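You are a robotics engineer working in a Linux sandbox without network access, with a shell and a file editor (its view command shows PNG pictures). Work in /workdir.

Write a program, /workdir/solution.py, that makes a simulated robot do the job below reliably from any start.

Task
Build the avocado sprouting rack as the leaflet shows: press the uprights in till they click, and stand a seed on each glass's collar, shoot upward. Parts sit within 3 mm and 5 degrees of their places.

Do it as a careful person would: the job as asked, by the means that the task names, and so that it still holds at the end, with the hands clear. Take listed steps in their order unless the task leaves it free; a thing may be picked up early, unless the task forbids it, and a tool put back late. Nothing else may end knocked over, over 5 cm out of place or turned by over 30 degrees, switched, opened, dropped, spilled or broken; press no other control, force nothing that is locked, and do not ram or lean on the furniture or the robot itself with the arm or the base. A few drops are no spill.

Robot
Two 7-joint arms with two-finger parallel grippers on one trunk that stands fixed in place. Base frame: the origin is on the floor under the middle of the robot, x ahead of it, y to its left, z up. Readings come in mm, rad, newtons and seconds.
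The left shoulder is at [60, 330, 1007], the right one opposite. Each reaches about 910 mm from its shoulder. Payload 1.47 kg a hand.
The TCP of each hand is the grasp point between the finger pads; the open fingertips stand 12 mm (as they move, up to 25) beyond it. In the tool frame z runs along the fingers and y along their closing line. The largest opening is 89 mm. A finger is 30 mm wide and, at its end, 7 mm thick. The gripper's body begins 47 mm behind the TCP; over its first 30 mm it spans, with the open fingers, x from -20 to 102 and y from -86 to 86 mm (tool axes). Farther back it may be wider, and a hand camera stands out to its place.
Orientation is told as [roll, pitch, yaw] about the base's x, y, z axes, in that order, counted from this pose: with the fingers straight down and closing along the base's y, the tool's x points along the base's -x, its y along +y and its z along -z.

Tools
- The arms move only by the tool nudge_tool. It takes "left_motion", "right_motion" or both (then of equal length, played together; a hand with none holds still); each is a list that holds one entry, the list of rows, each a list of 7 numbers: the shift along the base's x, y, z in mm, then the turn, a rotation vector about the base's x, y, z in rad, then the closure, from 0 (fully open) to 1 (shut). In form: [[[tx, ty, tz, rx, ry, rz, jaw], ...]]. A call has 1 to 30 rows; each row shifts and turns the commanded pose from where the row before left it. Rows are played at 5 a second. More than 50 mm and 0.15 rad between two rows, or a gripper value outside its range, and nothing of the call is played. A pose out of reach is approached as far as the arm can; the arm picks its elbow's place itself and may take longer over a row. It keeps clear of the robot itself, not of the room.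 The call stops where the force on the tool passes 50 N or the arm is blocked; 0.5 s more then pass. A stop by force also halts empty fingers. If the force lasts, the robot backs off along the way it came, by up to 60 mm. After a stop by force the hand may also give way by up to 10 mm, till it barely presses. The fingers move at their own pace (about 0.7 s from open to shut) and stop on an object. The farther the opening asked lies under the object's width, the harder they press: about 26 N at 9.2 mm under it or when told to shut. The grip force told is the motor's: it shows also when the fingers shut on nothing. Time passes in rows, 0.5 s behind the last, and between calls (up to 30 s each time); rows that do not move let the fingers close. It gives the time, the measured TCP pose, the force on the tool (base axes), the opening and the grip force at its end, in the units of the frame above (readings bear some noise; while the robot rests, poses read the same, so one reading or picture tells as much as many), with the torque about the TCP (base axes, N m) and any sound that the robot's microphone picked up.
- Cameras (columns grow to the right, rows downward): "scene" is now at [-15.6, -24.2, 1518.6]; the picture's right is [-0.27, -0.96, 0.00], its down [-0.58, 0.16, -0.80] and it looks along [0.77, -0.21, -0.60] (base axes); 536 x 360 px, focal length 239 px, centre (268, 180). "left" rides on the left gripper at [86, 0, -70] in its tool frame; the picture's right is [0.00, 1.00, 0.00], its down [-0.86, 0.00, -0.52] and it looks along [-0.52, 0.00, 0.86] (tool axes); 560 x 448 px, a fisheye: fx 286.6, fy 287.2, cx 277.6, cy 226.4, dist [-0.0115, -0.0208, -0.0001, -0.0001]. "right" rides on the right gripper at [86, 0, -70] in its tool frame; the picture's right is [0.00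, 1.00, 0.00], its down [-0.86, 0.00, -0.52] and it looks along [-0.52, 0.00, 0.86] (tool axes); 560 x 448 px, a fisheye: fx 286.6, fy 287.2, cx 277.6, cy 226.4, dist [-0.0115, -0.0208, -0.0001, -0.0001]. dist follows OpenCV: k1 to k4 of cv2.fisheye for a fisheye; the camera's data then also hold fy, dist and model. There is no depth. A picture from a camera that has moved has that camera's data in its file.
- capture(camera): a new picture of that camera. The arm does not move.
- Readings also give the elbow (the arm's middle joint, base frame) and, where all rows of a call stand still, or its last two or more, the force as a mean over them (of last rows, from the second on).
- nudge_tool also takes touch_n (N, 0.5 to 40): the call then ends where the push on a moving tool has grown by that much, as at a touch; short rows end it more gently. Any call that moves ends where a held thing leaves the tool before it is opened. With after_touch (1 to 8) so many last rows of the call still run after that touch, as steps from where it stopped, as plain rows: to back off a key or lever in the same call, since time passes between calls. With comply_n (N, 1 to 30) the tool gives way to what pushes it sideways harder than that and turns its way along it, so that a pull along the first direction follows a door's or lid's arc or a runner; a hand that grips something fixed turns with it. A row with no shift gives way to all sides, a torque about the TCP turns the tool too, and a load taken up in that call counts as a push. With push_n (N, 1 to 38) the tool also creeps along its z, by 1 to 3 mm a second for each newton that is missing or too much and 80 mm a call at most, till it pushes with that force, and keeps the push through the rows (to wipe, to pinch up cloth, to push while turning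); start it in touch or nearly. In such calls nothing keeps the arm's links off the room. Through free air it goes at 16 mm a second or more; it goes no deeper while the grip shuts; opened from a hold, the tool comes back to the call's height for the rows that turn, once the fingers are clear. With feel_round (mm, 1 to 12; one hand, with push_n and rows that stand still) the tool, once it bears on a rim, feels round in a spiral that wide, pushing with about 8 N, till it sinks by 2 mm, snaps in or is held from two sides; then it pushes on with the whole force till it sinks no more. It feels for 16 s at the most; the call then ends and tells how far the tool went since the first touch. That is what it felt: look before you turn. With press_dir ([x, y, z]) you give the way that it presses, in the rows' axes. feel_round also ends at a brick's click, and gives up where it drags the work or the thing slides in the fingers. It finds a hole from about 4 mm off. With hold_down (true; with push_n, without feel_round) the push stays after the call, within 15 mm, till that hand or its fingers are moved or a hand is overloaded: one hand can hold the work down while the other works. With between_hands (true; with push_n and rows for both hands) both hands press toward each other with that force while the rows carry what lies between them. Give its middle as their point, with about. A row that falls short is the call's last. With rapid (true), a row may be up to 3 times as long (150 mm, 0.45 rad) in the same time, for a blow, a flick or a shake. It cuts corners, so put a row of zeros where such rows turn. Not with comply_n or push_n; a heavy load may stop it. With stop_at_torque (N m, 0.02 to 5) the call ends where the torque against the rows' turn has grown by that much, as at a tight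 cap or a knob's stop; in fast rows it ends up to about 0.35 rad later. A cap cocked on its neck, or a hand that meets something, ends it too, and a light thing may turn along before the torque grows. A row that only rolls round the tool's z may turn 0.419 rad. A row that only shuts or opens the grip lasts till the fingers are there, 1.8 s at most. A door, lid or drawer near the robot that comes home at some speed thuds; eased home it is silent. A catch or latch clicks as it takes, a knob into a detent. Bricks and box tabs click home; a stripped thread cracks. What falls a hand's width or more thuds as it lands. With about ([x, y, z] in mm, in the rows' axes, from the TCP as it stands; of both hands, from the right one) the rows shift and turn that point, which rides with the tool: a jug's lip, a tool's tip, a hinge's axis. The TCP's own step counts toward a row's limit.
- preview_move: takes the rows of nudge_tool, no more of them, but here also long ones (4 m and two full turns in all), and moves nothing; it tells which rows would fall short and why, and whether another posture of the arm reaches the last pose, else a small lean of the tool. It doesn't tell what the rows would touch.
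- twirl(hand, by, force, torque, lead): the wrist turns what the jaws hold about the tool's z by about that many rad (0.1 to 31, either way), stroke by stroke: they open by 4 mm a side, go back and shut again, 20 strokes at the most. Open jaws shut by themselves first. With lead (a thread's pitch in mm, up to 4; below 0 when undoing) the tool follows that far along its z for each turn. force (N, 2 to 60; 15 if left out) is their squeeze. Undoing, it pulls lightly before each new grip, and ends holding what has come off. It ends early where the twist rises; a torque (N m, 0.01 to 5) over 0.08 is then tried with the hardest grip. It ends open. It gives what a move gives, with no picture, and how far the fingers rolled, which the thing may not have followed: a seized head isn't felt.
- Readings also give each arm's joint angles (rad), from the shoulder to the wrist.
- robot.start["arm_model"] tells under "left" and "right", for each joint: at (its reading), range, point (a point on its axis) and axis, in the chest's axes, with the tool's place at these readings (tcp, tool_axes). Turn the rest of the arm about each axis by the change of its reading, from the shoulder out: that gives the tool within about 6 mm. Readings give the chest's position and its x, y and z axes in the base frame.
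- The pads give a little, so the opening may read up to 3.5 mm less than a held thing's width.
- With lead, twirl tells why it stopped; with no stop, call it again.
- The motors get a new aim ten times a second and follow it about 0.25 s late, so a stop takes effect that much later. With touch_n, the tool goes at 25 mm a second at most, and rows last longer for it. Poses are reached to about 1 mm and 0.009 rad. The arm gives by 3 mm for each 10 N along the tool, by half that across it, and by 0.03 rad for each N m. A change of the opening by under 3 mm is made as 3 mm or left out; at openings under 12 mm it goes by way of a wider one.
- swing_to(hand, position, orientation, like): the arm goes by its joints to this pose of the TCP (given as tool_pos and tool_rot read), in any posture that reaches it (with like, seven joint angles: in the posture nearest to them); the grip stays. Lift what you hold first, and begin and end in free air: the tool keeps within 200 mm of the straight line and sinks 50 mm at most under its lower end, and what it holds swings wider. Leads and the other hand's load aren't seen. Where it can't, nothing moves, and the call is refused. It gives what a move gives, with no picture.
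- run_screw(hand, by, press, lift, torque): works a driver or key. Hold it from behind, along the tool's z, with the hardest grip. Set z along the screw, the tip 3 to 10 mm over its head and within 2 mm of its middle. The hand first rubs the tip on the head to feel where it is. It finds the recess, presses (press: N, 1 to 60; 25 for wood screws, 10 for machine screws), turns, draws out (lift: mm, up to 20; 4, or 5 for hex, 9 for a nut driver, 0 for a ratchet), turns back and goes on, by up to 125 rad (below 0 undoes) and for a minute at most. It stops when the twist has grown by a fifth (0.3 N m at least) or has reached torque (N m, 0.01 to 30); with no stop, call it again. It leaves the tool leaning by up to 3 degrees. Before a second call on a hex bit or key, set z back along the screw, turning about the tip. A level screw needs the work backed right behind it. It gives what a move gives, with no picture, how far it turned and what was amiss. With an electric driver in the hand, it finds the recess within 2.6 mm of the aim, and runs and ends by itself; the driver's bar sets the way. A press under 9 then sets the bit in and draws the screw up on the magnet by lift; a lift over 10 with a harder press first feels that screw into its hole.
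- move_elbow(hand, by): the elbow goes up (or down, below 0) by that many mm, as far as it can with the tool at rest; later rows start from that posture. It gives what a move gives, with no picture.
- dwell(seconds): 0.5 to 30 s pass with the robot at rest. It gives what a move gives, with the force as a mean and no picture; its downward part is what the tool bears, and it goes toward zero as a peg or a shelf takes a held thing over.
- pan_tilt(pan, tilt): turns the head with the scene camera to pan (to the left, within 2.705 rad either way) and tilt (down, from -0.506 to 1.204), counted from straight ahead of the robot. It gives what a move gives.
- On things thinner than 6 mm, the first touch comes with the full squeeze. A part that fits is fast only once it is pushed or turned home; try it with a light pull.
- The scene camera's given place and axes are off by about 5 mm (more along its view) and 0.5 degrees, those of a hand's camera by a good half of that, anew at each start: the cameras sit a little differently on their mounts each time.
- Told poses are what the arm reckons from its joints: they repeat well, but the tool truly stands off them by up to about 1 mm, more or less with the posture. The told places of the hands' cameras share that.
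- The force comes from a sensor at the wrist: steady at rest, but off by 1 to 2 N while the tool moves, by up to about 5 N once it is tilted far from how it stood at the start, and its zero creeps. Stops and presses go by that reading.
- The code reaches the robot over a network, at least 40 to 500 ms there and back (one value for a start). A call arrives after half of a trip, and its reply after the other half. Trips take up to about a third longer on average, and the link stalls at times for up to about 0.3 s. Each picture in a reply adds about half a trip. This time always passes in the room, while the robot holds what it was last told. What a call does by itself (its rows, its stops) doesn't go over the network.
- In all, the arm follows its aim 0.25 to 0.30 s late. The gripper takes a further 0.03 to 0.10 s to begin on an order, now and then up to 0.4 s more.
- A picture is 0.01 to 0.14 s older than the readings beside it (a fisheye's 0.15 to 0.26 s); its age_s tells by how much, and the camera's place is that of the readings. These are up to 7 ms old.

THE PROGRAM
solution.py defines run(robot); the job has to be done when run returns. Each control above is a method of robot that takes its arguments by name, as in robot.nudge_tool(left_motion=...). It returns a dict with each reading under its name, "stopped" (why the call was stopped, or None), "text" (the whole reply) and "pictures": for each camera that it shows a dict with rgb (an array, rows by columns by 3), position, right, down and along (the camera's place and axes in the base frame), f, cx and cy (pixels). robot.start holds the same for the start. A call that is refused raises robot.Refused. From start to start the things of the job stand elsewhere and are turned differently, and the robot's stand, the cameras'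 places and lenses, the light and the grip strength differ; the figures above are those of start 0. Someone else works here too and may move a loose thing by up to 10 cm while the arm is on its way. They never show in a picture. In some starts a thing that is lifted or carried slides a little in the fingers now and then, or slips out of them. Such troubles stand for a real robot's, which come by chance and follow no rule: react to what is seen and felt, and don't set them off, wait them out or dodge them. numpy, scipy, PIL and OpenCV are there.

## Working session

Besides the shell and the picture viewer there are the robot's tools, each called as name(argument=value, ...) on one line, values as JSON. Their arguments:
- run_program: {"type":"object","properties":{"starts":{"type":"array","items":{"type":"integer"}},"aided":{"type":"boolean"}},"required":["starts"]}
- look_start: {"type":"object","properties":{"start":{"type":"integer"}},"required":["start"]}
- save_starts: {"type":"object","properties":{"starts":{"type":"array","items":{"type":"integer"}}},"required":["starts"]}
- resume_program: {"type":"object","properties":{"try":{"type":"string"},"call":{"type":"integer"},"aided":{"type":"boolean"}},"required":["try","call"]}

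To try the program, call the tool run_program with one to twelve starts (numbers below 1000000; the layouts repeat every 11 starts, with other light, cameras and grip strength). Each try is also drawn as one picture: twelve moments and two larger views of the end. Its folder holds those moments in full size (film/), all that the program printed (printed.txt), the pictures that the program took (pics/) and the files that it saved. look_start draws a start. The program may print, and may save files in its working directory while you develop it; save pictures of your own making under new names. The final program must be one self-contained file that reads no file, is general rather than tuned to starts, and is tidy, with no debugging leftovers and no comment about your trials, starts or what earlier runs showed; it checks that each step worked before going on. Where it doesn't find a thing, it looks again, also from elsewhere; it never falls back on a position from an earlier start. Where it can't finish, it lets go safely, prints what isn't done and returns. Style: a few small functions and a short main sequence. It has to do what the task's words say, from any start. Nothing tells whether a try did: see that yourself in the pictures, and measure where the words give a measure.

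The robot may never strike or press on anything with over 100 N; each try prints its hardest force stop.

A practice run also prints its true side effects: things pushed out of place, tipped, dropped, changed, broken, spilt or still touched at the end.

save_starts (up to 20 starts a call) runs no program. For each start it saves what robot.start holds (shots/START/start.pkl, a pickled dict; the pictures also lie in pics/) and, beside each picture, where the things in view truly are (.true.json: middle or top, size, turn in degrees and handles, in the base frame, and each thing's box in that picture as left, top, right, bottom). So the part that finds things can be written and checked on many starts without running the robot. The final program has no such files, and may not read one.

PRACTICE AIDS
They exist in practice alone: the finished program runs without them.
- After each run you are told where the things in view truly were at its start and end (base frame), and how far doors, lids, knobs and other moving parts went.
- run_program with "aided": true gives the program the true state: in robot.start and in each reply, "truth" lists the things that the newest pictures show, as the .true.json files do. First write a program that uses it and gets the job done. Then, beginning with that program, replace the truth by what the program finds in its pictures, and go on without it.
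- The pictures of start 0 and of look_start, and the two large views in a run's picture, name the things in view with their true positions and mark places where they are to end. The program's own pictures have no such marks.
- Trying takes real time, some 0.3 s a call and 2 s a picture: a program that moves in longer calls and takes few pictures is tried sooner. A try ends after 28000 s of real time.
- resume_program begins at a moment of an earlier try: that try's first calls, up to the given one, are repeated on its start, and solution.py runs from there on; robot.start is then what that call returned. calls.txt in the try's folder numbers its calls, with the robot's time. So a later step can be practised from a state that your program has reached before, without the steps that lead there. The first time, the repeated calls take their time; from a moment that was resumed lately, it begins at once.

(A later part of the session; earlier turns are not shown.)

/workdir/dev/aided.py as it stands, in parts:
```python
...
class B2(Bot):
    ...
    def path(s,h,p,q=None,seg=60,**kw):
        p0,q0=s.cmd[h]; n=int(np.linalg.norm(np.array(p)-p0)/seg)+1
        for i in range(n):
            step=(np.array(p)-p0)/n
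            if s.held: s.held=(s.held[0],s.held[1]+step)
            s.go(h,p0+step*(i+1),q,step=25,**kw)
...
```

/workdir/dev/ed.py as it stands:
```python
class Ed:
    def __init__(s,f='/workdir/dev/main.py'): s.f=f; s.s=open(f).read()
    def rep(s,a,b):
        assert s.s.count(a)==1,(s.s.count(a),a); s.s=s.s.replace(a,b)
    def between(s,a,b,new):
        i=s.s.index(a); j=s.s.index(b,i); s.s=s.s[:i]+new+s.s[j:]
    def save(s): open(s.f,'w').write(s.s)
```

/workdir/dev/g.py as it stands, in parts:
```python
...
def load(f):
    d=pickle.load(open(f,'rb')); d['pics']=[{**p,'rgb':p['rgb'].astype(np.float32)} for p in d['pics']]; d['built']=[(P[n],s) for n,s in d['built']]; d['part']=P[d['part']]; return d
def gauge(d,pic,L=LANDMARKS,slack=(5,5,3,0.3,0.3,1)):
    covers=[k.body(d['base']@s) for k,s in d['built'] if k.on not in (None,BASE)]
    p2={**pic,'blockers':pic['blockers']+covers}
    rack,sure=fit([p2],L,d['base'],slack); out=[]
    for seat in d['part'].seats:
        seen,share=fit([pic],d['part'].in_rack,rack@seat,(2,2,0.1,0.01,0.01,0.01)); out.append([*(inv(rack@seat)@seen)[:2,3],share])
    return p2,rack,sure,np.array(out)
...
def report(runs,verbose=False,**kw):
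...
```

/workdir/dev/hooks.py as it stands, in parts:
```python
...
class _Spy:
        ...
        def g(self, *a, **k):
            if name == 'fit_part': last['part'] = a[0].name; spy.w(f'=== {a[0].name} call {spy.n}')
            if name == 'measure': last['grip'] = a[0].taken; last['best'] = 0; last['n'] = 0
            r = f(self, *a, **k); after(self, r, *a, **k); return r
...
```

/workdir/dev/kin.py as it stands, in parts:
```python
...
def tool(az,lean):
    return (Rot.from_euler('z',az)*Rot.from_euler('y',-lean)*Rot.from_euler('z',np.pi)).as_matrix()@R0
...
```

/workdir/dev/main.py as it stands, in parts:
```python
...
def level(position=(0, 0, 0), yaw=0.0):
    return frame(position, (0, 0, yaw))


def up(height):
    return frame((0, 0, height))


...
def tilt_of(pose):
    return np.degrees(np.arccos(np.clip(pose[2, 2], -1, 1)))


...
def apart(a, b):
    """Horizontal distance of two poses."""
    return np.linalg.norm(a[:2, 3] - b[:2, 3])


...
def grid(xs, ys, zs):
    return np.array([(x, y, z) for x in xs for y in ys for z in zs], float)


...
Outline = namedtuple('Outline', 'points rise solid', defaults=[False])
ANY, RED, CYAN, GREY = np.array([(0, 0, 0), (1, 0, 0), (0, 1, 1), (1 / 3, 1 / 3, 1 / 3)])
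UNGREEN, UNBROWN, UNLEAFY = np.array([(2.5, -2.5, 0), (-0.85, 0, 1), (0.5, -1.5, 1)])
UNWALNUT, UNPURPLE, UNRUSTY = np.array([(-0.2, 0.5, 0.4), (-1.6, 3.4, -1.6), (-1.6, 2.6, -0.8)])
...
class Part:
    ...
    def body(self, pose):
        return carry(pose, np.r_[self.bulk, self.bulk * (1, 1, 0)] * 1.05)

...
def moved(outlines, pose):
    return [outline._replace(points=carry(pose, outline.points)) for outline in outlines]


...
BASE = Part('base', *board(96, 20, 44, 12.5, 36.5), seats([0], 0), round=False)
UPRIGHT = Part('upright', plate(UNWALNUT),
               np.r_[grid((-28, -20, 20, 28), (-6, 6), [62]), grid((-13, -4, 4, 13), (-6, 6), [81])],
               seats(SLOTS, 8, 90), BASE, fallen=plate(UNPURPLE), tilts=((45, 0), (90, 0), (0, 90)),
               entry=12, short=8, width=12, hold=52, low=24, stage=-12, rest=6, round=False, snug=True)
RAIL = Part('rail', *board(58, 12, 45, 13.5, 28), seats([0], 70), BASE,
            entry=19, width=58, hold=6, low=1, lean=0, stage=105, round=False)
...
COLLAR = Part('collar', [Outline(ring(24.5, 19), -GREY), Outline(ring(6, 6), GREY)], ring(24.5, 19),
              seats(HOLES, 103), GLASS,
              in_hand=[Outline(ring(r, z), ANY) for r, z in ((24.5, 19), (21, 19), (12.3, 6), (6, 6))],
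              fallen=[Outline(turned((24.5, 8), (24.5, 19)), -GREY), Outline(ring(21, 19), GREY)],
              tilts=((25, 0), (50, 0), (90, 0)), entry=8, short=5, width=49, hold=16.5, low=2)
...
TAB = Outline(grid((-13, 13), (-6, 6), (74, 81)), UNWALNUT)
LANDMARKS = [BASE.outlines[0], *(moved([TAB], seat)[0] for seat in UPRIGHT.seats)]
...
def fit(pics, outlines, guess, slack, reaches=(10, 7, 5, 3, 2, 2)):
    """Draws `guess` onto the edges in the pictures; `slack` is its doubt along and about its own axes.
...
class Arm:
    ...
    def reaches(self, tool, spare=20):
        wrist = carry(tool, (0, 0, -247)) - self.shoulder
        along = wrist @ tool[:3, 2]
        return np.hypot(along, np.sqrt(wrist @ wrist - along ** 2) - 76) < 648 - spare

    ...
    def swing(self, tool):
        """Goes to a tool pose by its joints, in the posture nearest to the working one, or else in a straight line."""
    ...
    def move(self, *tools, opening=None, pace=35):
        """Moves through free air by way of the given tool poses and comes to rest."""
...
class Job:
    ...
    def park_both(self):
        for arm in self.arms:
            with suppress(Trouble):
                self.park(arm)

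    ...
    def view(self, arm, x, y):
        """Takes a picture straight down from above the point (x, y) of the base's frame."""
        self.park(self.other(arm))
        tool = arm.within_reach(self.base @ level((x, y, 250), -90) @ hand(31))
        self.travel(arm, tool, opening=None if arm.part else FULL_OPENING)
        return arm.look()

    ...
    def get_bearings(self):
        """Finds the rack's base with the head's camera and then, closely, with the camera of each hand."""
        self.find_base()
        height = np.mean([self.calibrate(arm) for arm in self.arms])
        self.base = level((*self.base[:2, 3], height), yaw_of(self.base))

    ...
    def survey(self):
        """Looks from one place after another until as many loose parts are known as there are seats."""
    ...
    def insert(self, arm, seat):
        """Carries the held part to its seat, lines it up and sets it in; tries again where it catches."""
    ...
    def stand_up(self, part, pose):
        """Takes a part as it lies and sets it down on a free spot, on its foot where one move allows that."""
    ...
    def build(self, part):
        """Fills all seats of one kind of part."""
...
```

View /workdir/pics/a.png

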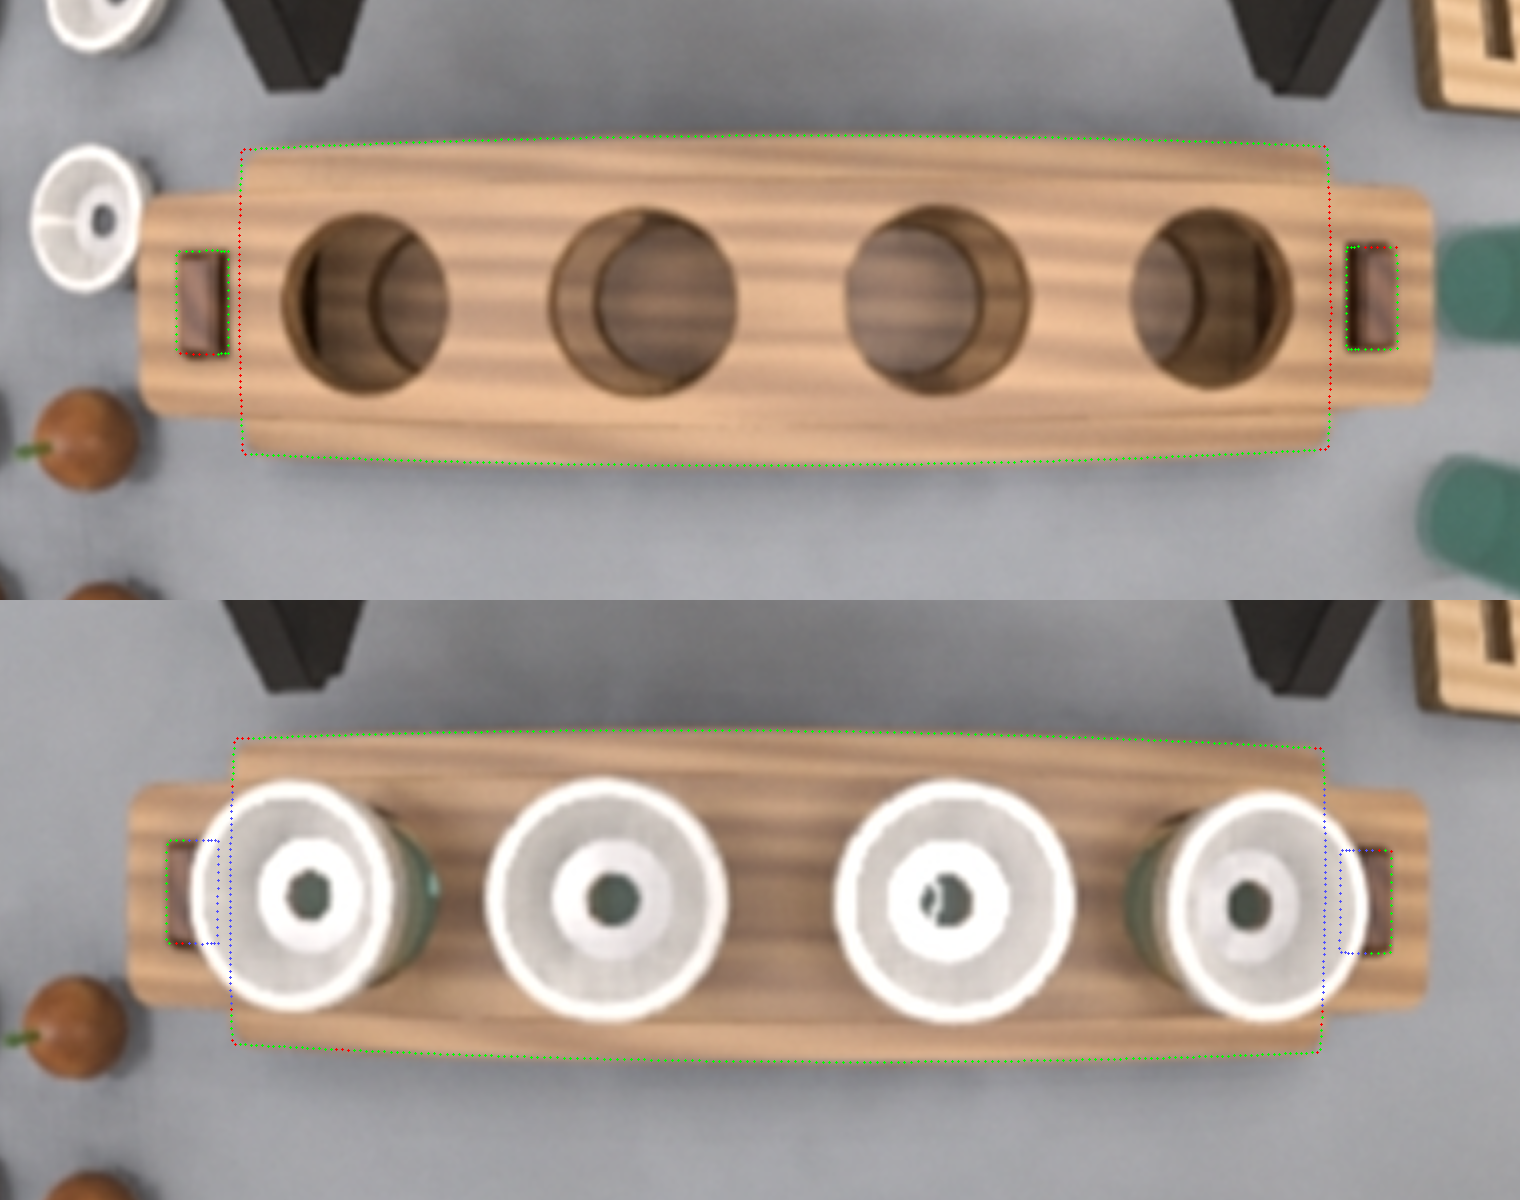

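```bash
cd /workdir; cat > dev/a.py <<'E'
from g import *
import g as G
def tabs(o): return [moved([o],s)[0] for s in UPRIGHT.seats]
B=BASE.outlines[0]
for name,kw in {
 'as is':{},
 'tight tilt':dict(slack=(5,5,3,0.01,0.01,1)),
 'tilt .1':dict(slack=(5,5,3,0.1,0.1,1)),
 'tilt 1':dict(slack=(5,5,3,1,1,1)),
 'base only':dict(L=[B]),
 'base only tight':dict(L=[B],slack=(5,5,3,0.01,0.01,1)),
 'tabs only':dict(L=tabs(TAB),slack=(5,5,3,0.01,0.01,1)),
 'top of tabs':dict(L=[B]+tabs(Outline(grid((-13,13),(-6,6),[81]),UNWALNUT))),
 'red tabs':dict(L=[B]+tabs(TAB._replace(rise=RED))),
 'base -red':dict(L=[B._replace(rise=UNBROWN)]+tabs(TAB)),
 'base -red only':dict(L=[B._replace(rise=UNBROWN)],slack=(5,5,3,0.1,0.1,1)),
 }.items():
    print('##',name); report(['045'],**kw)
for f in sorted(glob.glob('/workdir/runs/045*/gauge_collar.pkl')):
    d=load(f); g=[gauge(d,p) for p in d['pics']]; print((g[0][3]-g[1][3])[:,:2].T.ravel(), g[0][1][2,3].round(1), g[1][1][2,3].round(1))
E
python3 dev/a.py
```

```text
## as is
rail true [ 0.66 -0.18] [0.48 0.37] | L-true [-0.37  0.23] [0.48 0.41] | R-true [-0.34  0.15] [0.3  0.27] | L-R [-0.02  0.08] [0.27 0.2 ] min shares [0.77 0.66]
glass true [-0.14 -0.65] [0.87 0.69] | L-true [0.43 0.25] [0.82 0.53] | R-true [0.44 0.07] [0.6  0.51] | L-R [-0.01  0.19] [0.49 0.26] min shares [0.85 0.76]
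collar true [-0.18 -0.45] [0.83 0.6 ] | L-true [0.24 0.47] [1.01 0.46] | R-true [0.05 0.18] [0.72 0.49] | L-R [0.19 0.29] [0.69 0.5 ] min shares [0.9  0.78]
## tight tilt
rail true [ 0.66 -0.18] [0.48 0.37] | L-true [-0.29  0.31] [0.5  0.45] | R-true [-0.33  0.18] [0.39 0.36] | L-R [0.03 0.14] [0.2  0.16] min shares [0.77 0.67]
glass true [-0.14 -0.65] [0.87 0.69] | L-true [0.34 0.37] [0.92 0.63] | R-true [0.26 0.07] [0.62 0.58] | L-R [0.08 0.3 ] [0.55 0.32] min shares [0.86 0.77]
collar true [-0.18 -0.45] [0.83 0.61] | L-true [0.15 0.45] [1.01 0.47] | R-true [-0.02  0.17] [0.78 0.47] | L-R [0.17 0.28] [0.59 0.46] min shares [0.91 0.75]
## tilt .1
rail true [ 0.66 -0.18] [0.48 0.37] | L-true [-0.3  0.3] [0.49 0.45] | R-true [-0.32  0.17] [0.37 0.35] | L-R [0.02 0.13] [0.21 0.17] min shares [0.77 0.67]
glass true [-0.14 -0.65] [0.87 0.69] | L-true [0.36 0.36] [0.9  0.62] | R-true [0.28 0.06] [0.62 0.57] | L-R [0.08 0.3 ] [0.53 0.31] min shares [0.85 0.76]
collar true [-0.18 -0.45] [0.83 0.61] | L-true [0.18 0.45] [1.01 0.47] | R-true [-0.03  0.17] [0.78 0.47] | L-R [0.21 0.28] [0.6  0.47] min shares [0.9  0.77]
## tilt 1
rail true [ 0.66 -0.18] [0.48 0.37] | L-true [-0.46  0.11] [0.48 0.3 ] | R-true [-0.35  0.11] [0.31 0.18] | L-R [-0.11  0.  ] [0.4  0.21] min shares [0.77 0.67]
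glass true [-0.14 -0.65] [0.87 0.69] | L-true [0.58 0.05] [0.76 0.44] | R-true [0.71 0.05] [0.59 0.45] | L-R [-0.13  0.01] [0.55 0.16] min shares [0.85 0.76]
collar true [-0.18 -0.45] [0.83 0.6 ] | L-true [0.34 0.4 ] [1.03 0.49] | R-true [0.15 0.26] [0.69 0.5 ] | L-R [0.19 0.15] [0.86 0.5 ] min shares [0.91 0.75]
## base only
rail true [ 0.66 -0.18] [0.48 0.37] | L-true [1.21 0.32] [1.93 0.46] | R-true [0.28 0.17] [0.51 0.38] | L-R [0.93 0.15] [1.57 0.2 ] min shares [0.75 0.65]
glass true [-0.14 -0.65] [0.87 0.7 ] | L-true [0.53 0.37] [0.9  0.62] | R-true [0.43 0.06] [0.72 0.57] | L-R [0.1  0.31] [0.56 0.31] min shares [0.87 0.76]
collar true [-0.18 -0.45] [0.83 0.61] | L-true [0.2  0.44] [1.13 0.47] | R-true [0.08 0.16] [0.81 0.46] | L-R [0.12 0.28] [0.85 0.47] min shares [0.92 0.75]
## base only tight
rail true [ 0.66 -0.18] [0.48 0.37] | L-true [1.15 0.32] [1.96 0.45] | R-true [0.15 0.17] [0.67 0.38] | L-R [1.   0.15] [1.33 0.19] min shares [0.76 0.64]
glass true [-0.14 -0.65] [0.87 0.69] | L-true [0.3  0.37] [1.04 0.63] | R-true [0.17 0.06] [0.73 0.58] | L-R [0.13 0.3 ] [0.69 0.32] min shares [0.87 0.77]
collar true [-0.18 -0.45] [0.83 0.61] | L-true [0.1  0.44] [1.12 0.47] | R-true [-0.08  0.16] [0.87 0.46] | L-R [0.17 0.28] [0.76 0.46] min shares [0.92 0.75]
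## tabs only
rail true [ 0.66 -0.18] [0.48 0.37] | L-true [-0.41  0.18] [0.46 0.34] | R-true [-0.45  0.11] [0.44 0.13] | L-R [0.04 0.08] [0.21 0.28] min shares [0.82 0.67]
glass true [-0.14 -0.65] [0.87 0.67] | L-true [-0.01  0.74] [3.22 0.7 ] | R-true [ 0.38 -0.11] [4.44 0.59] | L-R [-0.4   0.85] [4.19 0.92] min shares [0.73 0.35]
collar true [-0.18 -0.45] [0.83 0.65] | L-true [0.17 0.29] [0.97 0.5 ] | R-true [-0.04  0.26] [0.74 0.6 ] | L-R [0.21 0.03] [0.53 0.45] min shares [0.75 0.69]
## top of tabs
rail true [ 0.66 -0.18] [0.48 0.37] | L-true [0.05 0.27] [0.61 0.45] | R-true [0.13 0.17] [0.26 0.31] | L-R [-0.08  0.1 ] [0.53 0.23] min shares [0.72 0.66]
glass true [-0.14 -0.65] [0.87 0.69] | L-true [0.46 0.31] [0.88 0.56] | R-true [0.5  0.04] [0.6  0.54] | L-R [-0.05  0.27] [0.61 0.31] min shares [0.81 0.77]
collar true [-0.18 -0.45] [0.83 0.6 ] | L-true [0.23 0.48] [1.01 0.46] | R-true [0.04 0.18] [0.72 0.49] | L-R [0.19 0.31] [0.7 0.5] min shares [0.91 0.74]
## red tabs
rail true [ 0.66 -0.18] [0.48 0.37] | L-true [-0.35  0.23] [0.48 0.41] | R-true [-0.29  0.15] [0.27 0.26] | L-R [-0.05  0.08] [0.29 0.21] min shares [0.79 0.66]
glass true [-0.14 -0.65] [0.87 0.69] | L-true [0.42 0.25] [0.82 0.53] | R-true [0.43 0.07] [0.61 0.51] | L-R [-0.01  0.18] [0.45 0.24] min shares [0.87 0.77]
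collar true [-0.18 -0.45] [0.83 0.6 ] | L-true [0.28 0.48] [1.02 0.46] | R-true [0.05 0.18] [0.73 0.47] | L-R [0.23 0.3 ] [0.66 0.49] min shares [0.91 0.73]
## base -red
rail true [ 0.66 -0.18] [0.48 0.37] | L-true [-0.6  0.2] [0.35 0.43] | R-true [-0.47  0.14] [0.35 0.27] | L-R [-0.12  0.06] [0.29 0.2 ] min shares [0.77 0.64]
glass true [-0.14 -0.65] [0.87 0.67] | L-true [-0.45  0.3 ] [1.2  0.48] | R-true [-0.19  0.13] [1.19 0.52] | L-R [-0.27  0.17] [1.1  0.28] min shares [0.8  0.81]
collar true [-0.18 -0.45] [0.83 0.59] | L-true [0.11 0.44] [2.24 0.41] | R-true [-1.28  0.19] [1.16 0.42] | L-R [1.39 0.25] [1.56 0.31] min shares [0.86 0.79]
## base -red only
rail true [ 0.66 -0.18] [0.48 0.37] | L-true [-0.61  0.2 ] [0.96 0.5 ] | R-true [-0.59  0.08] [0.81 0.34] | L-R [-0.02  0.12] [1.53 0.22] min shares [0.79 0.53]
glass true [-0.14 -0.65] [0.87 0.68] | L-true [0.64 0.39] [1.98 0.59] | R-true [0.26 0.09] [1.56 0.57] | L-R [0.38 0.29] [0.72 0.32] min shares [0.84 0.84]
collar true [-0.18 -0.45] [0.83 0.59] | L-true [-0.09  0.42] [1.17 0.45] | R-true [-0.51  0.13] [1.04 0.45] | L-R [0.42 0.29] [0.77 0.34] min shares [0.9  0.79]
[ 1.24  1.22  0.81  0.07 -0.72 -0.61 -0.54 -0.47] 752.4 752.2
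[-0.39 -1.28 -0.92 -0.68  0.74  0.67  0.67  0.36] 752.4 751.5
[-0.04  0.14  0.27  0.28  0.33  0.22  0.22  0.22] 751.4 751.2
[0.92 0.73 0.63 0.43 0.28 0.27 0.36 0.31] 752.4 752.8
[0.69 0.96 0.72 0.68 0.94 1.04 0.89 1.26] 752.3 751.9
[-0.55 -0.49 -0.5  -0.26 -0.01  0.17  0.11  0.28] 751.9 752.3
```

```bash
cd /workdir; sed -i 's/def gauge(d,pic,L=LANDMARKS,slack=(5,5,3,0.3,0.3,1)):/def gauge(d,pic,L=LANDMARKS,slack=(5,5,3,0.3,0.3,1),r1=(10,7,5,3,2,2),r2=(10,7,5,3,2,2),O=None):/; s/fit(\[p2\],L,d\[.base.\],slack)/fit([p2],L,d["base"],slack,r1)/; s/fit(\[pic\],d\[.part.\].in_rack,rack@seat,(2,2,0.1,0.01,0.01,0.01))/fit([pic],(O or {}).get(d["part"].name,d["part"].in_rack),rack@seat,(2,2,0.1,0.01,0.01,0.01),r2)/' dev/g.py; cat > dev/a.py <<'E'
from g import *
for name,kw in {
 'parts 4':dict(r2=(5,4,4)),
 'parts 6':dict(r2=(6,6,6)),
 'rack 4':dict(r1=(10,7,5,4,4)),
 'both 4':dict(r1=(10,7,5,4,4),r2=(5,4,4)),
 'both 5':dict(r1=(10,7,5,5,5),r2=(5,5,5)),
 'both 5 tilt .6':dict(r1=(10,7,5,5,5),r2=(5,5,5),slack=(5,5,3,0.6,0.3,1)),
 'both 4, outer ring':dict(r1=(10,7,5,4,4),r2=(5,4,4),O={'collar':COLLAR.outlines[:1]}),
 'both 4, hole':dict(r1=(10,7,5,4,4),r2=(5,4,4),O={'collar':COLLAR.outlines[1:]}),
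 }.items():
    print('##',name); report(['045'],**kw)
E
python3 dev/a.py | cut -c1-175
```

```text
## parts 4
rail true [ 0.66 -0.18] [0.48 0.37] | L-true [-0.32  0.27] [0.46 0.41] | R-true [-0.28  0.19] [0.3  0.27] | L-R [-0.04  0.08] [0.23 0.19] min shares [0.77 0.67]
glass true [-0.14 -0.65] [0.87 0.69] | L-true [0.45 0.25] [0.84 0.53] | R-true [0.45 0.07] [0.58 0.51] | L-R [0.01 0.18] [0.5  0.26] min shares [0.85 0.8 ]
collar true [-0.18 -0.45] [0.83 0.6 ] | L-true [0.21 0.45] [0.99 0.47] | R-true [0.07 0.16] [0.71 0.49] | L-R [0.14 0.3 ] [0.67 0.51] min shares [0.9  0.73]
## parts 6
rail true [ 0.66 -0.18] [0.48 0.37] | L-true [-0.32  0.29] [0.46 0.41] | R-true [-0.27  0.2 ] [0.31 0.27] | L-R [-0.04  0.08] [0.2  0.19] min shares [0.77 0.61]
glass true [-0.14 -0.65] [0.87 0.69] | L-true [0.46 0.25] [0.85 0.54] | R-true [0.44 0.07] [0.6  0.51] | L-R [0.02 0.18] [0.5  0.27] min shares [0.85 0.8 ]
collar true [-0.18 -0.45] [0.83 0.6 ] | L-true [0.19 0.45] [0.97 0.47] | R-true [0.08 0.15] [0.69 0.49] | L-R [0.11 0.29] [0.68 0.52] min shares [0.9  0.62]
## rack 4
rail true [ 0.66 -0.18] [0.48 0.37] | L-true [-0.42  0.18] [0.43 0.34] | R-true [-0.35  0.13] [0.33 0.21] | L-R [-0.08  0.04] [0.26 0.15] min shares [0.78 0.67]
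glass true [-0.14 -0.65] [0.87 0.68] | L-true [0.37 0.19] [0.79 0.48] | R-true [0.43 0.11] [0.58 0.48] | L-R [-0.05  0.08] [0.42 0.11] min shares [0.85 0.77]
collar true [-0.18 -0.45] [0.83 0.61] | L-true [0.26 0.43] [0.97 0.42] | R-true [0.1  0.18] [0.74 0.44] | L-R [0.16 0.26] [0.57 0.43] min shares [0.9  0.77]
## both 4
rail true [ 0.66 -0.18] [0.48 0.37] | L-true [-0.38  0.21] [0.41 0.34] | R-true [-0.28  0.17] [0.33 0.21] | L-R [-0.09  0.04] [0.22 0.14] min shares [0.78 0.67]
glass true [-0.14 -0.65] [0.87 0.68] | L-true [0.4  0.19] [0.8  0.48] | R-true [0.43 0.12] [0.57 0.48] | L-R [-0.04  0.07] [0.44 0.11] min shares [0.85 0.8 ]
collar true [-0.18 -0.45] [0.83 0.61] | L-true [0.23 0.42] [0.96 0.43] | R-true [0.12 0.16] [0.73 0.44] | L-R [0.11 0.26] [0.56 0.44] min shares [0.9  0.75]
## both 5
rail true [ 0.66 -0.18] [0.48 0.37] | L-true [-0.4   0.23] [0.4  0.32] | R-true [-0.29  0.17] [0.35 0.22] | L-R [-0.11  0.05] [0.22 0.13] min shares [0.77 0.64]
glass true [-0.14 -0.65] [0.87 0.68] | L-true [0.38 0.19] [0.8  0.47] | R-true [0.44 0.13] [0.57 0.48] | L-R [-0.05  0.07] [0.44 0.1 ] min shares [0.85 0.8 ]
collar true [-0.18 -0.45] [0.83 0.61] | L-true [0.21 0.4 ] [0.93 0.41] | R-true [0.13 0.16] [0.73 0.43] | L-R [0.08 0.24] [0.51 0.39] min shares [0.9 0.7]
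## both 5 tilt .6
rail true [ 0.66 -0.18] [0.48 0.37] | L-true [-0.4   0.17] [0.41 0.28] | R-true [-0.29  0.16] [0.35 0.23] | L-R [-0.11  0.  ] [0.22 0.15] min shares [0.77 0.64]
glass true [-0.14 -0.65] [0.87 0.68] | L-true [0.39 0.15] [0.8  0.43] | R-true [0.43 0.16] [0.57 0.46] | L-R [-0.03 -0.01] [0.44 0.11] min shares [0.85 0.8 ]
collar true [-0.18 -0.45] [0.83 0.61] | L-true [0.21 0.29] [0.94 0.33] | R-true [0.13 0.2 ] [0.73 0.42] | L-R [0.08 0.09] [0.52 0.25] min shares [0.9  0.69]
## both 4, outer ring
rail true [ 0.66 -0.18] [0.48 0.37] | L-true [-0.38  0.21] [0.41 0.34] | R-true [-0.28  0.17] [0.33 0.21] | L-R [-0.09  0.04] [0.22 0.14] min shares [0.78 0.67]
glass true [-0.14 -0.65] [0.87 0.68] | L-true [0.4  0.19] [0.8  0.48] | R-true [0.43 0.12] [0.57 0.48] | L-R [-0.04  0.07] [0.44 0.11] min shares [0.85 0.8 ]
collar true [-0.18 -0.45] [0.83 0.61] | L-true [0.23 0.42] [0.95 0.44] | R-true [0.12 0.16] [0.72 0.45] | L-R [0.11 0.26] [0.57 0.44] min shares [0.9  0.77]
## both 4, hole
rail true [ 0.66 -0.18] [0.48 0.37] | L-true [-0.38  0.21] [0.41 0.34] | R-true [-0.28  0.17] [0.33 0.21] | L-R [-0.09  0.04] [0.22 0.14] min shares [0.78 0.67]
glass true [-0.14 -0.65] [0.87 0.68] | L-true [0.4  0.19] [0.8  0.48] | R-true [0.43 0.12] [0.57 0.48] | L-R [-0.04  0.07] [0.44 0.11] min shares [0.85 0.8 ]
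collar true [-0.18 -0.45] [0.83 0.61] | L-true [0.12 0.46] [1.03 0.41] | R-true [0.08 0.25] [0.89 0.42] | L-R [0.04 0.2 ] [0.42 0.35] min shares [0.9  0.11]
```

```bash
cd /workdir; cat > /tmp/e.py <<'E'
import sys; sys.path.insert(0,'/workdir/dev')
from ed import Ed
e=Ed()
e.rep("""        pic = self.view(self.arms[1], 0, 38)
        covers = [kind.body(self.base @ seat) for kind, seat in self.built if kind.on not in (None, BASE)]
        rack, sure = fit([{**pic, 'blockers': pic['blockers'] + covers}], LANDMARKS, self.base, (5, 5, 3, 0.3, 0.3, 1))
""","""        pic, reaches = self.view(self.arms[1], 0, 38), (10, 7, 5, 5, 5)
        covers = pic['blockers'] + [kind.body(self.base @ seat) for kind, seat in self.built if kind.round]
        rack, sure = fit([{**pic, 'blockers': covers}], LANDMARKS, self.base, (5, 5, 3, 0.6, 0.3, 1), reaches)
""")
e.rep("(2, 2, 0.1, 0.01, 0.01, 0.01))\n","(2, 2, 0.1, 0.01, 0.01, 0.01), reaches[2:])\n")
e.rep("apart(seen, goal) < 3.5","apart(seen, goal) < 3")
e.save()
E
python3 /tmp/e.py
cat > dev/t_rail.py <<'E'

def _test(robot):
    robot.start = {**robot.start, "pictures": {c: robot.capture(camera=c)["pictures"][c] for c in ("left", "right")}}
    job = Job(robot)
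    for arm in job.arms:
        arm.move(up(max(0, 1000 - arm.tool[2, 3])) @ arm.tool, opening=60)
        arm.swing(arm.home)
    job.built += [(UPRIGHT, s) for s in UPRIGHT.seats]; job.open[UPRIGHT] = []
    job.get_bearings()
    job.loose[UPRIGHT] = [level((0, 0, 0))] * 2
    job.survey()
    job.loose[UPRIGHT] = []
    job.free_spots = lambda part, turn, yaws: [job.base @ level((DX, 77 + GAP, 0), y) for y in (0, 180)] if tilt_of(turn) < 1 else []
    job.stand_up(RAIL, job.loose[RAIL].pop())
    del job.free_spots
    print('laid tight')
    if STALE: job.loose[RAIL] = [job.base @ level((0, 110, 0))]
    try: job.build(RAIL)
    except Unfinished as e: print(e)
    job.park_both()
E
(cat dev/main.py dev/hooks.py dev/t_rail.py; echo "DX, GAP, STALE = 20, 5, True") > solution.py; grep -h "=== rail" runs/045*/log.txt
```

```text
=== rail call 72
=== rail call 74
=== rail call 71
=== rail call 72
=== rail call 71
=== rail call 76
```

resume_program(try="040_start110", call=83, aided=true)

```text
start 110: the program ran to its end; ended at 464 s after 120 calls; force stops 0; side effects: none; picture: runs/046_start110/film.png
truly, at the start (base frame, mm): rack base middle [702.0, -64.0, 764.0], turned -90.0 degrees; sprouting glass middle [695.0, 176.0, 806.0], turned -90.0 degrees; sprouting glass middle [695.0, 256.0, 806.0], turned -90.0 degrees; sprouting glass middle [775.0, 176.0, 806.0], turned -90.0 degrees; sprouting glass middle [775.0, 256.0, 806.0], turned -90.0 degrees; rack rail middle [592.0, -65.0, 760.0], turned -90.0 degrees; seed collar middle [594.0, -300.0, 763.0], turned -90.0 degrees; sprouted seed middle [750.0, -299.0, 785.0], turned -90.0 degrees; seed collar middle [594.0, -385.0, 763.0], turned -90.0 degrees; sprouted seed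 middle [750.0, -369.0, 785.0], turned -40.0 degrees; seed collar middle [676.0, -300.0, 763.0], turned -90.0 degrees; sprouted seed middle [818.0, -299.0, 785.0], turned 10.0 degrees; seed collar middle [676.0, -385.0, 763.0], turned -90.0 degrees; sprouted seed middle [818.0, -369.0, 785.0], turned 60.0 degrees; rack upright middle [598.0, 247.0, 800.0], turned -90.0 degrees; rack upright middle [598.0, 183.0, 800.0], turned -90.0 degrees
truly, at the end (base frame, mm): rack base middle [702.0, -64.0, 764.0], turned -90.0 degrees; sprouting glass middle [695.0, 176.0, 806.0], turned -90.0 degrees; sprouting glass middle [695.0, 256.0, 806.0], turned -90.0 degrees; sprouting glass middle [775.0, 176.0, 806.0], turned -90.0 degrees; sprouting glass middle [775.0, 256.0, 806.0], turned -90.0 degrees; rack rail middle [702.0, -63.0, 830.0], turned -90.0 degrees; seed collar middle [594.0, -300.0, 763.0], turned -90.0 degrees; sprouted seed middle [750.0, -299.0, 785.0], turned -90.0 degrees; seed collar middle [594.0, -385.0, 763.0], turned -90.0 degrees; sprouted seed middle [750.0, -369.0, 785.0], turned -40.0 degrees; seed collar middle [676.0, -300.0, 763.0], turned -90.0 degrees; sprouted seed middle [818.0, -299.0, 785.0], turned 10.0 degrees; seed collar middle [676.0, -385.0, 763.0], turned -90.0 degrees; sprouted seed middle [818.0, -369.0, 785.0], turned 60.0 degrees; rack upright middle [701.0, 86.0, 803.0], turned -90.0 degrees; rack upright middle [703.0, -214.0, 803.0], turned -90.0 degrees
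[51] laid tight
[55] Trying again: the rail is not where it was seen.
[71] Trying again: the fingers met something on their way down to the rail.
```

```bash
cd /workdir; d=$(ls -d runs/* | tail -1); echo $d; cut -c1-230 $d/log.txt | sed 's/ j\[[^]]*\]//' | sed -n '/SURVEY seed/,$p' | grep -v swing_to | head -120
```

```text
runs/046_start110
SURVEY seed [array([ 751.1, -369. ,  752.7]), array([ 750.4, -298.8,  752.7]), array([ 819.1, -368.4,  752.7]), array([ 818.6, -298.3,  752.7])]
RESCUE right L 5 take lean 5 askew 29 put [620.1 -44.7 752.7] tilt 0 askew 27 cpu 13
  .27 241.1 l n17 d[-211.5  384.7   17.3]  -> [399.9, 469.8, 1020.2] F[0.5, -0.2, -0.1] w60.1 
  .29 243.3 r n4 d[ 0.   0.  -7.1]  -> [399.9, -470.0, 1013.0] F[1.0, 0.1, 0.6] w60.1 
  .33 251.7 r n8 d[   1.9    1.7 -170.1]  -> [600.0, -25.6, 842.9] F[0.8, -0.1, 0.2] w54.1 
  .34 253.3 r n5 d[  0.   -0.3 -21.9] touch -> [600.2, -26.4, 820.5] F[0.7, -0.1, 0.4] w54.1 
  .35 254.5 r n3 d[0. 0. 0.]  -> [600.2, -26.5, 820.4] F[0.7, -0.1, 0.3] w54.1 
    fit#0 stand_up pics [36] share 0.86 moved [0.2 0.1 0. ] [ 0.  -0.   0.2]
  .37 255.8 r n3 d[0.2 0.  0.1]  -> [600.4, -26.6, 820.4] F[0.6, -0.1, 0.4] w54.1 
  .38 259.6 r n16 d[  0.    0.  -39.9] touch -> [600.4, -26.4, 781.1] F[0.6, -0.2, 0.5] w54.1 
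LOWER False -8.8 [ 0.6 -0.2  0.5] None
  .39 260.8 r n1 d[0. 0. 0.]  -> [600.5, -26.6, 781.2] F[1.0, -0.8, 0.6] w36.3 
  .40 263.4 r n10 d[ -1.5  -1.  231.8]  -> [599.3, -27.5, 1013.4] F[0.8, -0.3, -0.8] w36.3 
  .44 269.2 r n8 d[   8.9    4.9 -170.2]  -> [618.2, -44.4, 842.1] F[0.6, -0.2, -0.7] w36.0 
  .45 271.8 r n10 d[  0.1  -0.1 -46.4] touch -> [618.1, -44.3, 796.1] F[0.7, -0.1, -0.6] w36.0 
  .46 272.9 r n3 d[0. 0. 0.]  -> [618.3, -44.2, 796.8] F[0.8, -0.1, -0.6] w36.0 
  .47 275.0 r n14 d[  0.    0.  -23.2] touch -> [618.4, -44.0, 787.2] F[0.4, 0.1, 0.7] w35.6 ["stopped in row 8 (right hand): the force on the tool changed by as much as was aske
LOWER True 5.0 [0.4 0.1 0.7] err [-0.  -0.   4.7] tilt 0.2/1 true [620.0, -44.0, 760.0] yaw -90.0
  .48 276.0 r n1 d[0. 0. 0.]  -> [618.4, -44.0, 787.1] F[0.6, -0.3, 0.5] w45.9 
  .49 277.4 r n4 d[ 0.  0. 31.]  -> [618.3, -44.1, 817.9] F[0.6, -0.4, 0.5] w45.9 
  .50 279.8 r n9 d[ -9.   -4.1 194.5]  -> [609.5, -47.9, 1012.4] F[0.7, -0.2, 0.3] w45.9 
PRINT laid tight
=== rail call 51
PLAN right lean 14 take [592.2 -64.9 752.7] 90 put 90 open 18
  .52 285.3 r n15 d[ -17.5  -21.  -213.9]  -> [592.0, -68.8, 799.0] F[0.1, -1.0, -0.1] w75.9 
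    fit#1 pick pics [53] share 0.08 moved [11.6  0.1 -0.2] [ 0.  -0.  -1.6]
  .54 286.6 r n1 d[0. 0. 0.]  -> [592.1, -69.0, 799.2] F[0.1, -1.0, -0.1] w75.9 
  .55 288.0 r n4 d[ 0.  0. 31.]  -> [591.8, -69.6, 830.3] F[0.1, -0.9, -0.2] w75.9 
PRINT Trying again: the rail is not where it was seen.
  .56 292.6 r n19 d[-192.2 -400.6  190.1]  -> [399.1, -470.3, 1019.5] F[0.9, -0.1, 0.5] w60.1 
  .58 297.4 r n15 d[182.4 325.  -17.7]  -> [583.0, -145.2, 1002.6] F[1.6, 0.4, 0.7] w88.8 
  .60 299.9 r n9 d[ -1.  160.1   0. ]  -> [581.9, 14.6, 1002.3] F[1.7, 0.6, 0.8] w88.8 
  .62 302.1 r n8 d[-89.6 -80.4   0.1]  -> [492.1, -65.5, 1002.5] F[1.8, 0.5, 0.8] w88.8 
MATCHES 0.90[621. -45. 760.]t0 0.61[621.  25. 759.]t1 0.56[ 621. -115.  760.]t1
SOUGHT rail call 63 cpu 80 err [ 1.3 -0.5 -0.3] tilt 0.4/0 true [620.0, -44.0, 760.0] yaw -90.0
  .64 336.4 r n16 d[ -92.2 -404.5   17.4]  -> [399.5, -470.3, 1020.5] F[1.0, 0.1, 0.6] w60.1 
    fit#2 standing pics [59, 61, 63] share 0.98 moved [-0.  0. -0.] [-0. -0. -0.]
STANDING True
=== rail call 65
PLAN right lean 14 take [621.3 -44.6 752.7] 90 put 90 open 18
  .66 342.3 r n19 d[ 221.5  420.5 -221.2]  -> [621.5, -50.2, 798.5] F[-0.1, -0.8, -0.1] w75.9 
    fit#3 pick pics [67] share 0.98 moved [0.5 1.2 1.1] [-0.  0.  0.]
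  .68 344.2 r n3 d[-1.3  0.7 -4.8]  -> [620.7, -49.0, 794.2] F[0.0, -1.0, 0.0] w75.9 
  .69 345.3 r n6 d[  0.   0. -15.] touch -> [621.5, -48.9, 793.6] F[0.2, -1.0, 1.1] w75.9 ["stopped in row 3 (right hand): the force on the tool changed by as much as was asked; t
  .70 346.9 r n1 d[0. 0. 0.]  -> [620.9, -49.5, 793.7] F[-0.7, -0.3, 2.8] w75.9 
  .71 349.0 r n4 d[ 0.  0. 31.]  -> [621.0, -49.6, 824.4] F[0.0, -0.8, -0.1] w75.9 
PRINT Trying again: the fingers met something on their way down to the rail.
  .72 353.6 r n19 d[-220.3 -421.   195.4]  -> [400.9, -470.1, 1019.0] F[0.9, -0.1, 0.4] w60.1 
  .74 358.4 r n16 d[211.9 345.3 -17.1]  -> [612.6, -124.1, 1002.8] F[1.6, 0.5, 0.7] w88.8 
  .76 360.9 r n9 d[ -1.1 159.9  -0. ]  -> [610.5, 35.5, 1002.8] F[1.7, 0.7, 0.7] w88.8 
  .78 363.1 r n8 d[-89.4 -80.6  -0. ]  -> [521.7, -45.4, 1003.2] F[1.7, 0.7, 0.8] w88.8 
MATCHES 0.87[621. -45. 759.]t1 0.82[621. -45. 759.]t0 0.59[ 621. -115.  760.]t1
SOUGHT rail call 79 cpu 160 err [ 1.1 -0.5 -0.7] tilt 0.6/0 true [620.0, -44.0, 760.0] yaw -90.0
  .80 397.4 r n17 d[-121.4 -424.7   17.2]  -> [399.3, -470.9, 1020.9] F[0.9, 0.1, 0.3] w60.1 
    fit#4 standing pics [75, 77, 79] share 0.99 moved [-0.  0. -0.] [-0.  0.  0.]
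STANDING True
=== rail call 81
RESCUE right L -5 take lean -5 askew 27 put [592.2 -64.9 752.7] tilt 0 askew 26 cpu 161
  .82 400.4 r n4 d[ 0.   0.  -7.2]  -> [400.3, -470.2, 1012.7] F[0.7, -0.1, 0.5] w60.1 
  .86 407.4 r n9 d[  51.2   26.3 -170.3]  -> [622.8, -44.3, 842.6] F[0.2, -0.5, 0.0] w54.1 
  .87 409.0 r n5 d[  0.   -0.1 -21.8] touch -> [622.2, -44.3, 819.7] F[0.2, -0.4, 0.1] w54.1 
  .88 410.2 r n3 d[0. 0. 0.]  -> [622.3, -44.3, 820.0] F[0.1, -0.4, 0.2] w54.1 
    fit#5 stand_up pics [89] share 0.84 moved [-1.6  0.7  0. ] [-0.   0.   0.2]
  .90 411.5 r n3 d[-1.4  0.6  0.3]  -> [621.6, -44.2, 820.0] F[0.2, -0.4, 0.1] w54.1 
  .91 415.2 r n16 d[  0.    0.  -39.8] touch -> [621.0, -44.0, 780.7] F[0.1, -0.4, 0.3] w54.1 
LOWER False -9.2 [ 0.1 -0.4  0.3] None
  .92 416.2 r n1 d[0. 0. 0.]  -> [621.0, -44.1, 781.1] F[0.6, -0.6, 0.2] w36.3 
  .93 418.8 r n10 d[-48.6 -24.6 231.8]  -> [572.8, -68.4, 1013.3] F[0.2, -0.4, -1.2] w36.3 
  .97 424.4 r n8 d[  19.2    9.7 -170.3]  -> [593.0, -65.2, 842.0] F[0.2, -0.2, -0.9] w36.0 
  .98 426.9 r n10 d[  0.2   0.1 -46.5] touch -> [593.0, -64.8, 796.6] F[0.1, -0.5, -0.9] w36.0 
  .99 428.1 r n3 d[0. 0. 0.]  -> [593.1, -64.8, 796.9] F[0.1, -0.4, -0.8] w36.0 
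  .100 430.8 r n14 d[  0.    0.  -23.2] touch -> [593.3, -65.0, 781.3] F[-0.1, -0.2, 0.7] w36.0 ["stopped in row 11 (right hand): the force on the tool changed by as much as was as
LOWER True -0.7 [-0.1 -0.2  0.7] err [-0.2 -0.  -1. ] tilt 0.2/0 true [592.0, -65.0, 760.0] yaw -90.0
  .101 431.8 r n1 d[0. 0. 0.]  -> [593.3, -65.1, 781.3] F[0.1, -0.4, 0.2] w46.5 
  .102 433.2 r n4 d[ 0.  0. 31.]  -> [593.2, -65.2, 812.5] F[0.0, -0.4, 0.0] w46.5 
  .103 435.6 r n9 d[-18.3  -9.3 200.4]  -> [574.8, -74.1, 1012.6] F[0.2, -0.4, -0.1] w46.5 
=== rail call 104
PLAN right lean 14 take [592.2 -64.9 752.7] 90 put 90 open 18
  .105 440.6 r n15 d[  16.6    4.2 -213.7]  -> [591.5, -69.6, 798.9] F[-0.3, -0.9, 0.0] w76.6 
    fit#6 pick pics [106] share 0.97 moved [-0.8  0.4  0.6] [ 0.   0.  -0.2]
  .107 442.4 r n3 d[-0.2 -0.8 -5.4]  -> [591.5, -70.4, 794.1] F[-0.2, -0.9, 0.1] w76.6 
  .108 444.2 r n6 d[  0.    0.  -15.2] touch -> [591.6, -70.8, 778.2] F[-0.2, -0.9, 0.2] w76.6 
    fit#7 pick pics [109] share 0.96 moved [0.1 0.2 0.3] [ 0.  0. -0.]
  .110 445.9 r n1 d[0. 0. 0.]  -> [591.6, -70.9, 778.5] F[-0.2, -1.1, 0.0] w58.1 
PICK rail err [-0.3 -0.5 -0.4] tilt 0.0/0 true [592.0, -65.0, 760.0] yaw -90.0
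  .111 448.0 r n8 d[  5.5   0.2 118.1]  -> [597.2, -70.6, 896.9] F[-0.3, -1.1, -1.1] w58.1 
    fit#8 sight_rack pics [112] share 0.98 moved [1.2 0.4 1. ] [-0. -0.  0.]
    fit#9 measure pics [112] share 0.70 moved [ 0.2 -0.1  0.5] [ 0.1 -0.3 -0. ]
MEASURE rail 0.72 err [-0.7  0.1  0.5] tilt 0.4/0  | slid [ 0.2 -0.1  0.5] [ 0.1 -0.3 -0. ] | rack 0.98 err [-0.1  1.  -1.3] 
  .113 451.8 r n8 d[104.5   1.8 -25.5]  -> [701.8, -68.6, 871.2] F[-0.3, -1.0, -1.1] w58.1 
  .114 455.5 r n19 d[  0.   0. -33.] touch -> [702.3, -68.7, 848.8] F[-0.8, -1.3, 0.7] w58.1 ["stopped in row 15 (right hand): the force on the tool changed by as much as was as
LOWER True 1.6 [-0.8 -1.3  0.7] err [-0.6 -0.1  0.4] tilt 0.3/0 true [703.0, -63.0, 830.0] yaw -90.0
  .115 456.5 r n1 d[0. 0. 0.]  -> [702.3, -68.7, 848.7] F[-0.3, -0.9, 0.1] w67.7 
  .116 457.9 r n4 d[ 0.  0. 31.]  -> [701.8, -68.6, 879.7] F[-0.2, -0.9, -0.2] w67.7 
    fit#10 seated pics [117] share 0.78 moved [-0.3 -0.3  1.4] [-0.1 -0.3  0.1]
SEATED True rail 0.78 [-0.3 -0.3  1.4] [-0.1 -0.3  0.1] err [-0.1  0.  -1.3] tilt 0.0/0 true [702.0, -63.0, 830.0] yaw -90.0
  .118 459.1 r n3 d[ 0.  -0.1  6.9]  -> [701.7, -68.8, 886.6] F[-0.2, -0.9, -0.2] w67.7 
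  .119 463.3 r n18 d[-301.8 -401.3  133.3]  -> [400.6, -470.6, 1019.9] F[0.7, 0.1, 0.4] w59.7 
```

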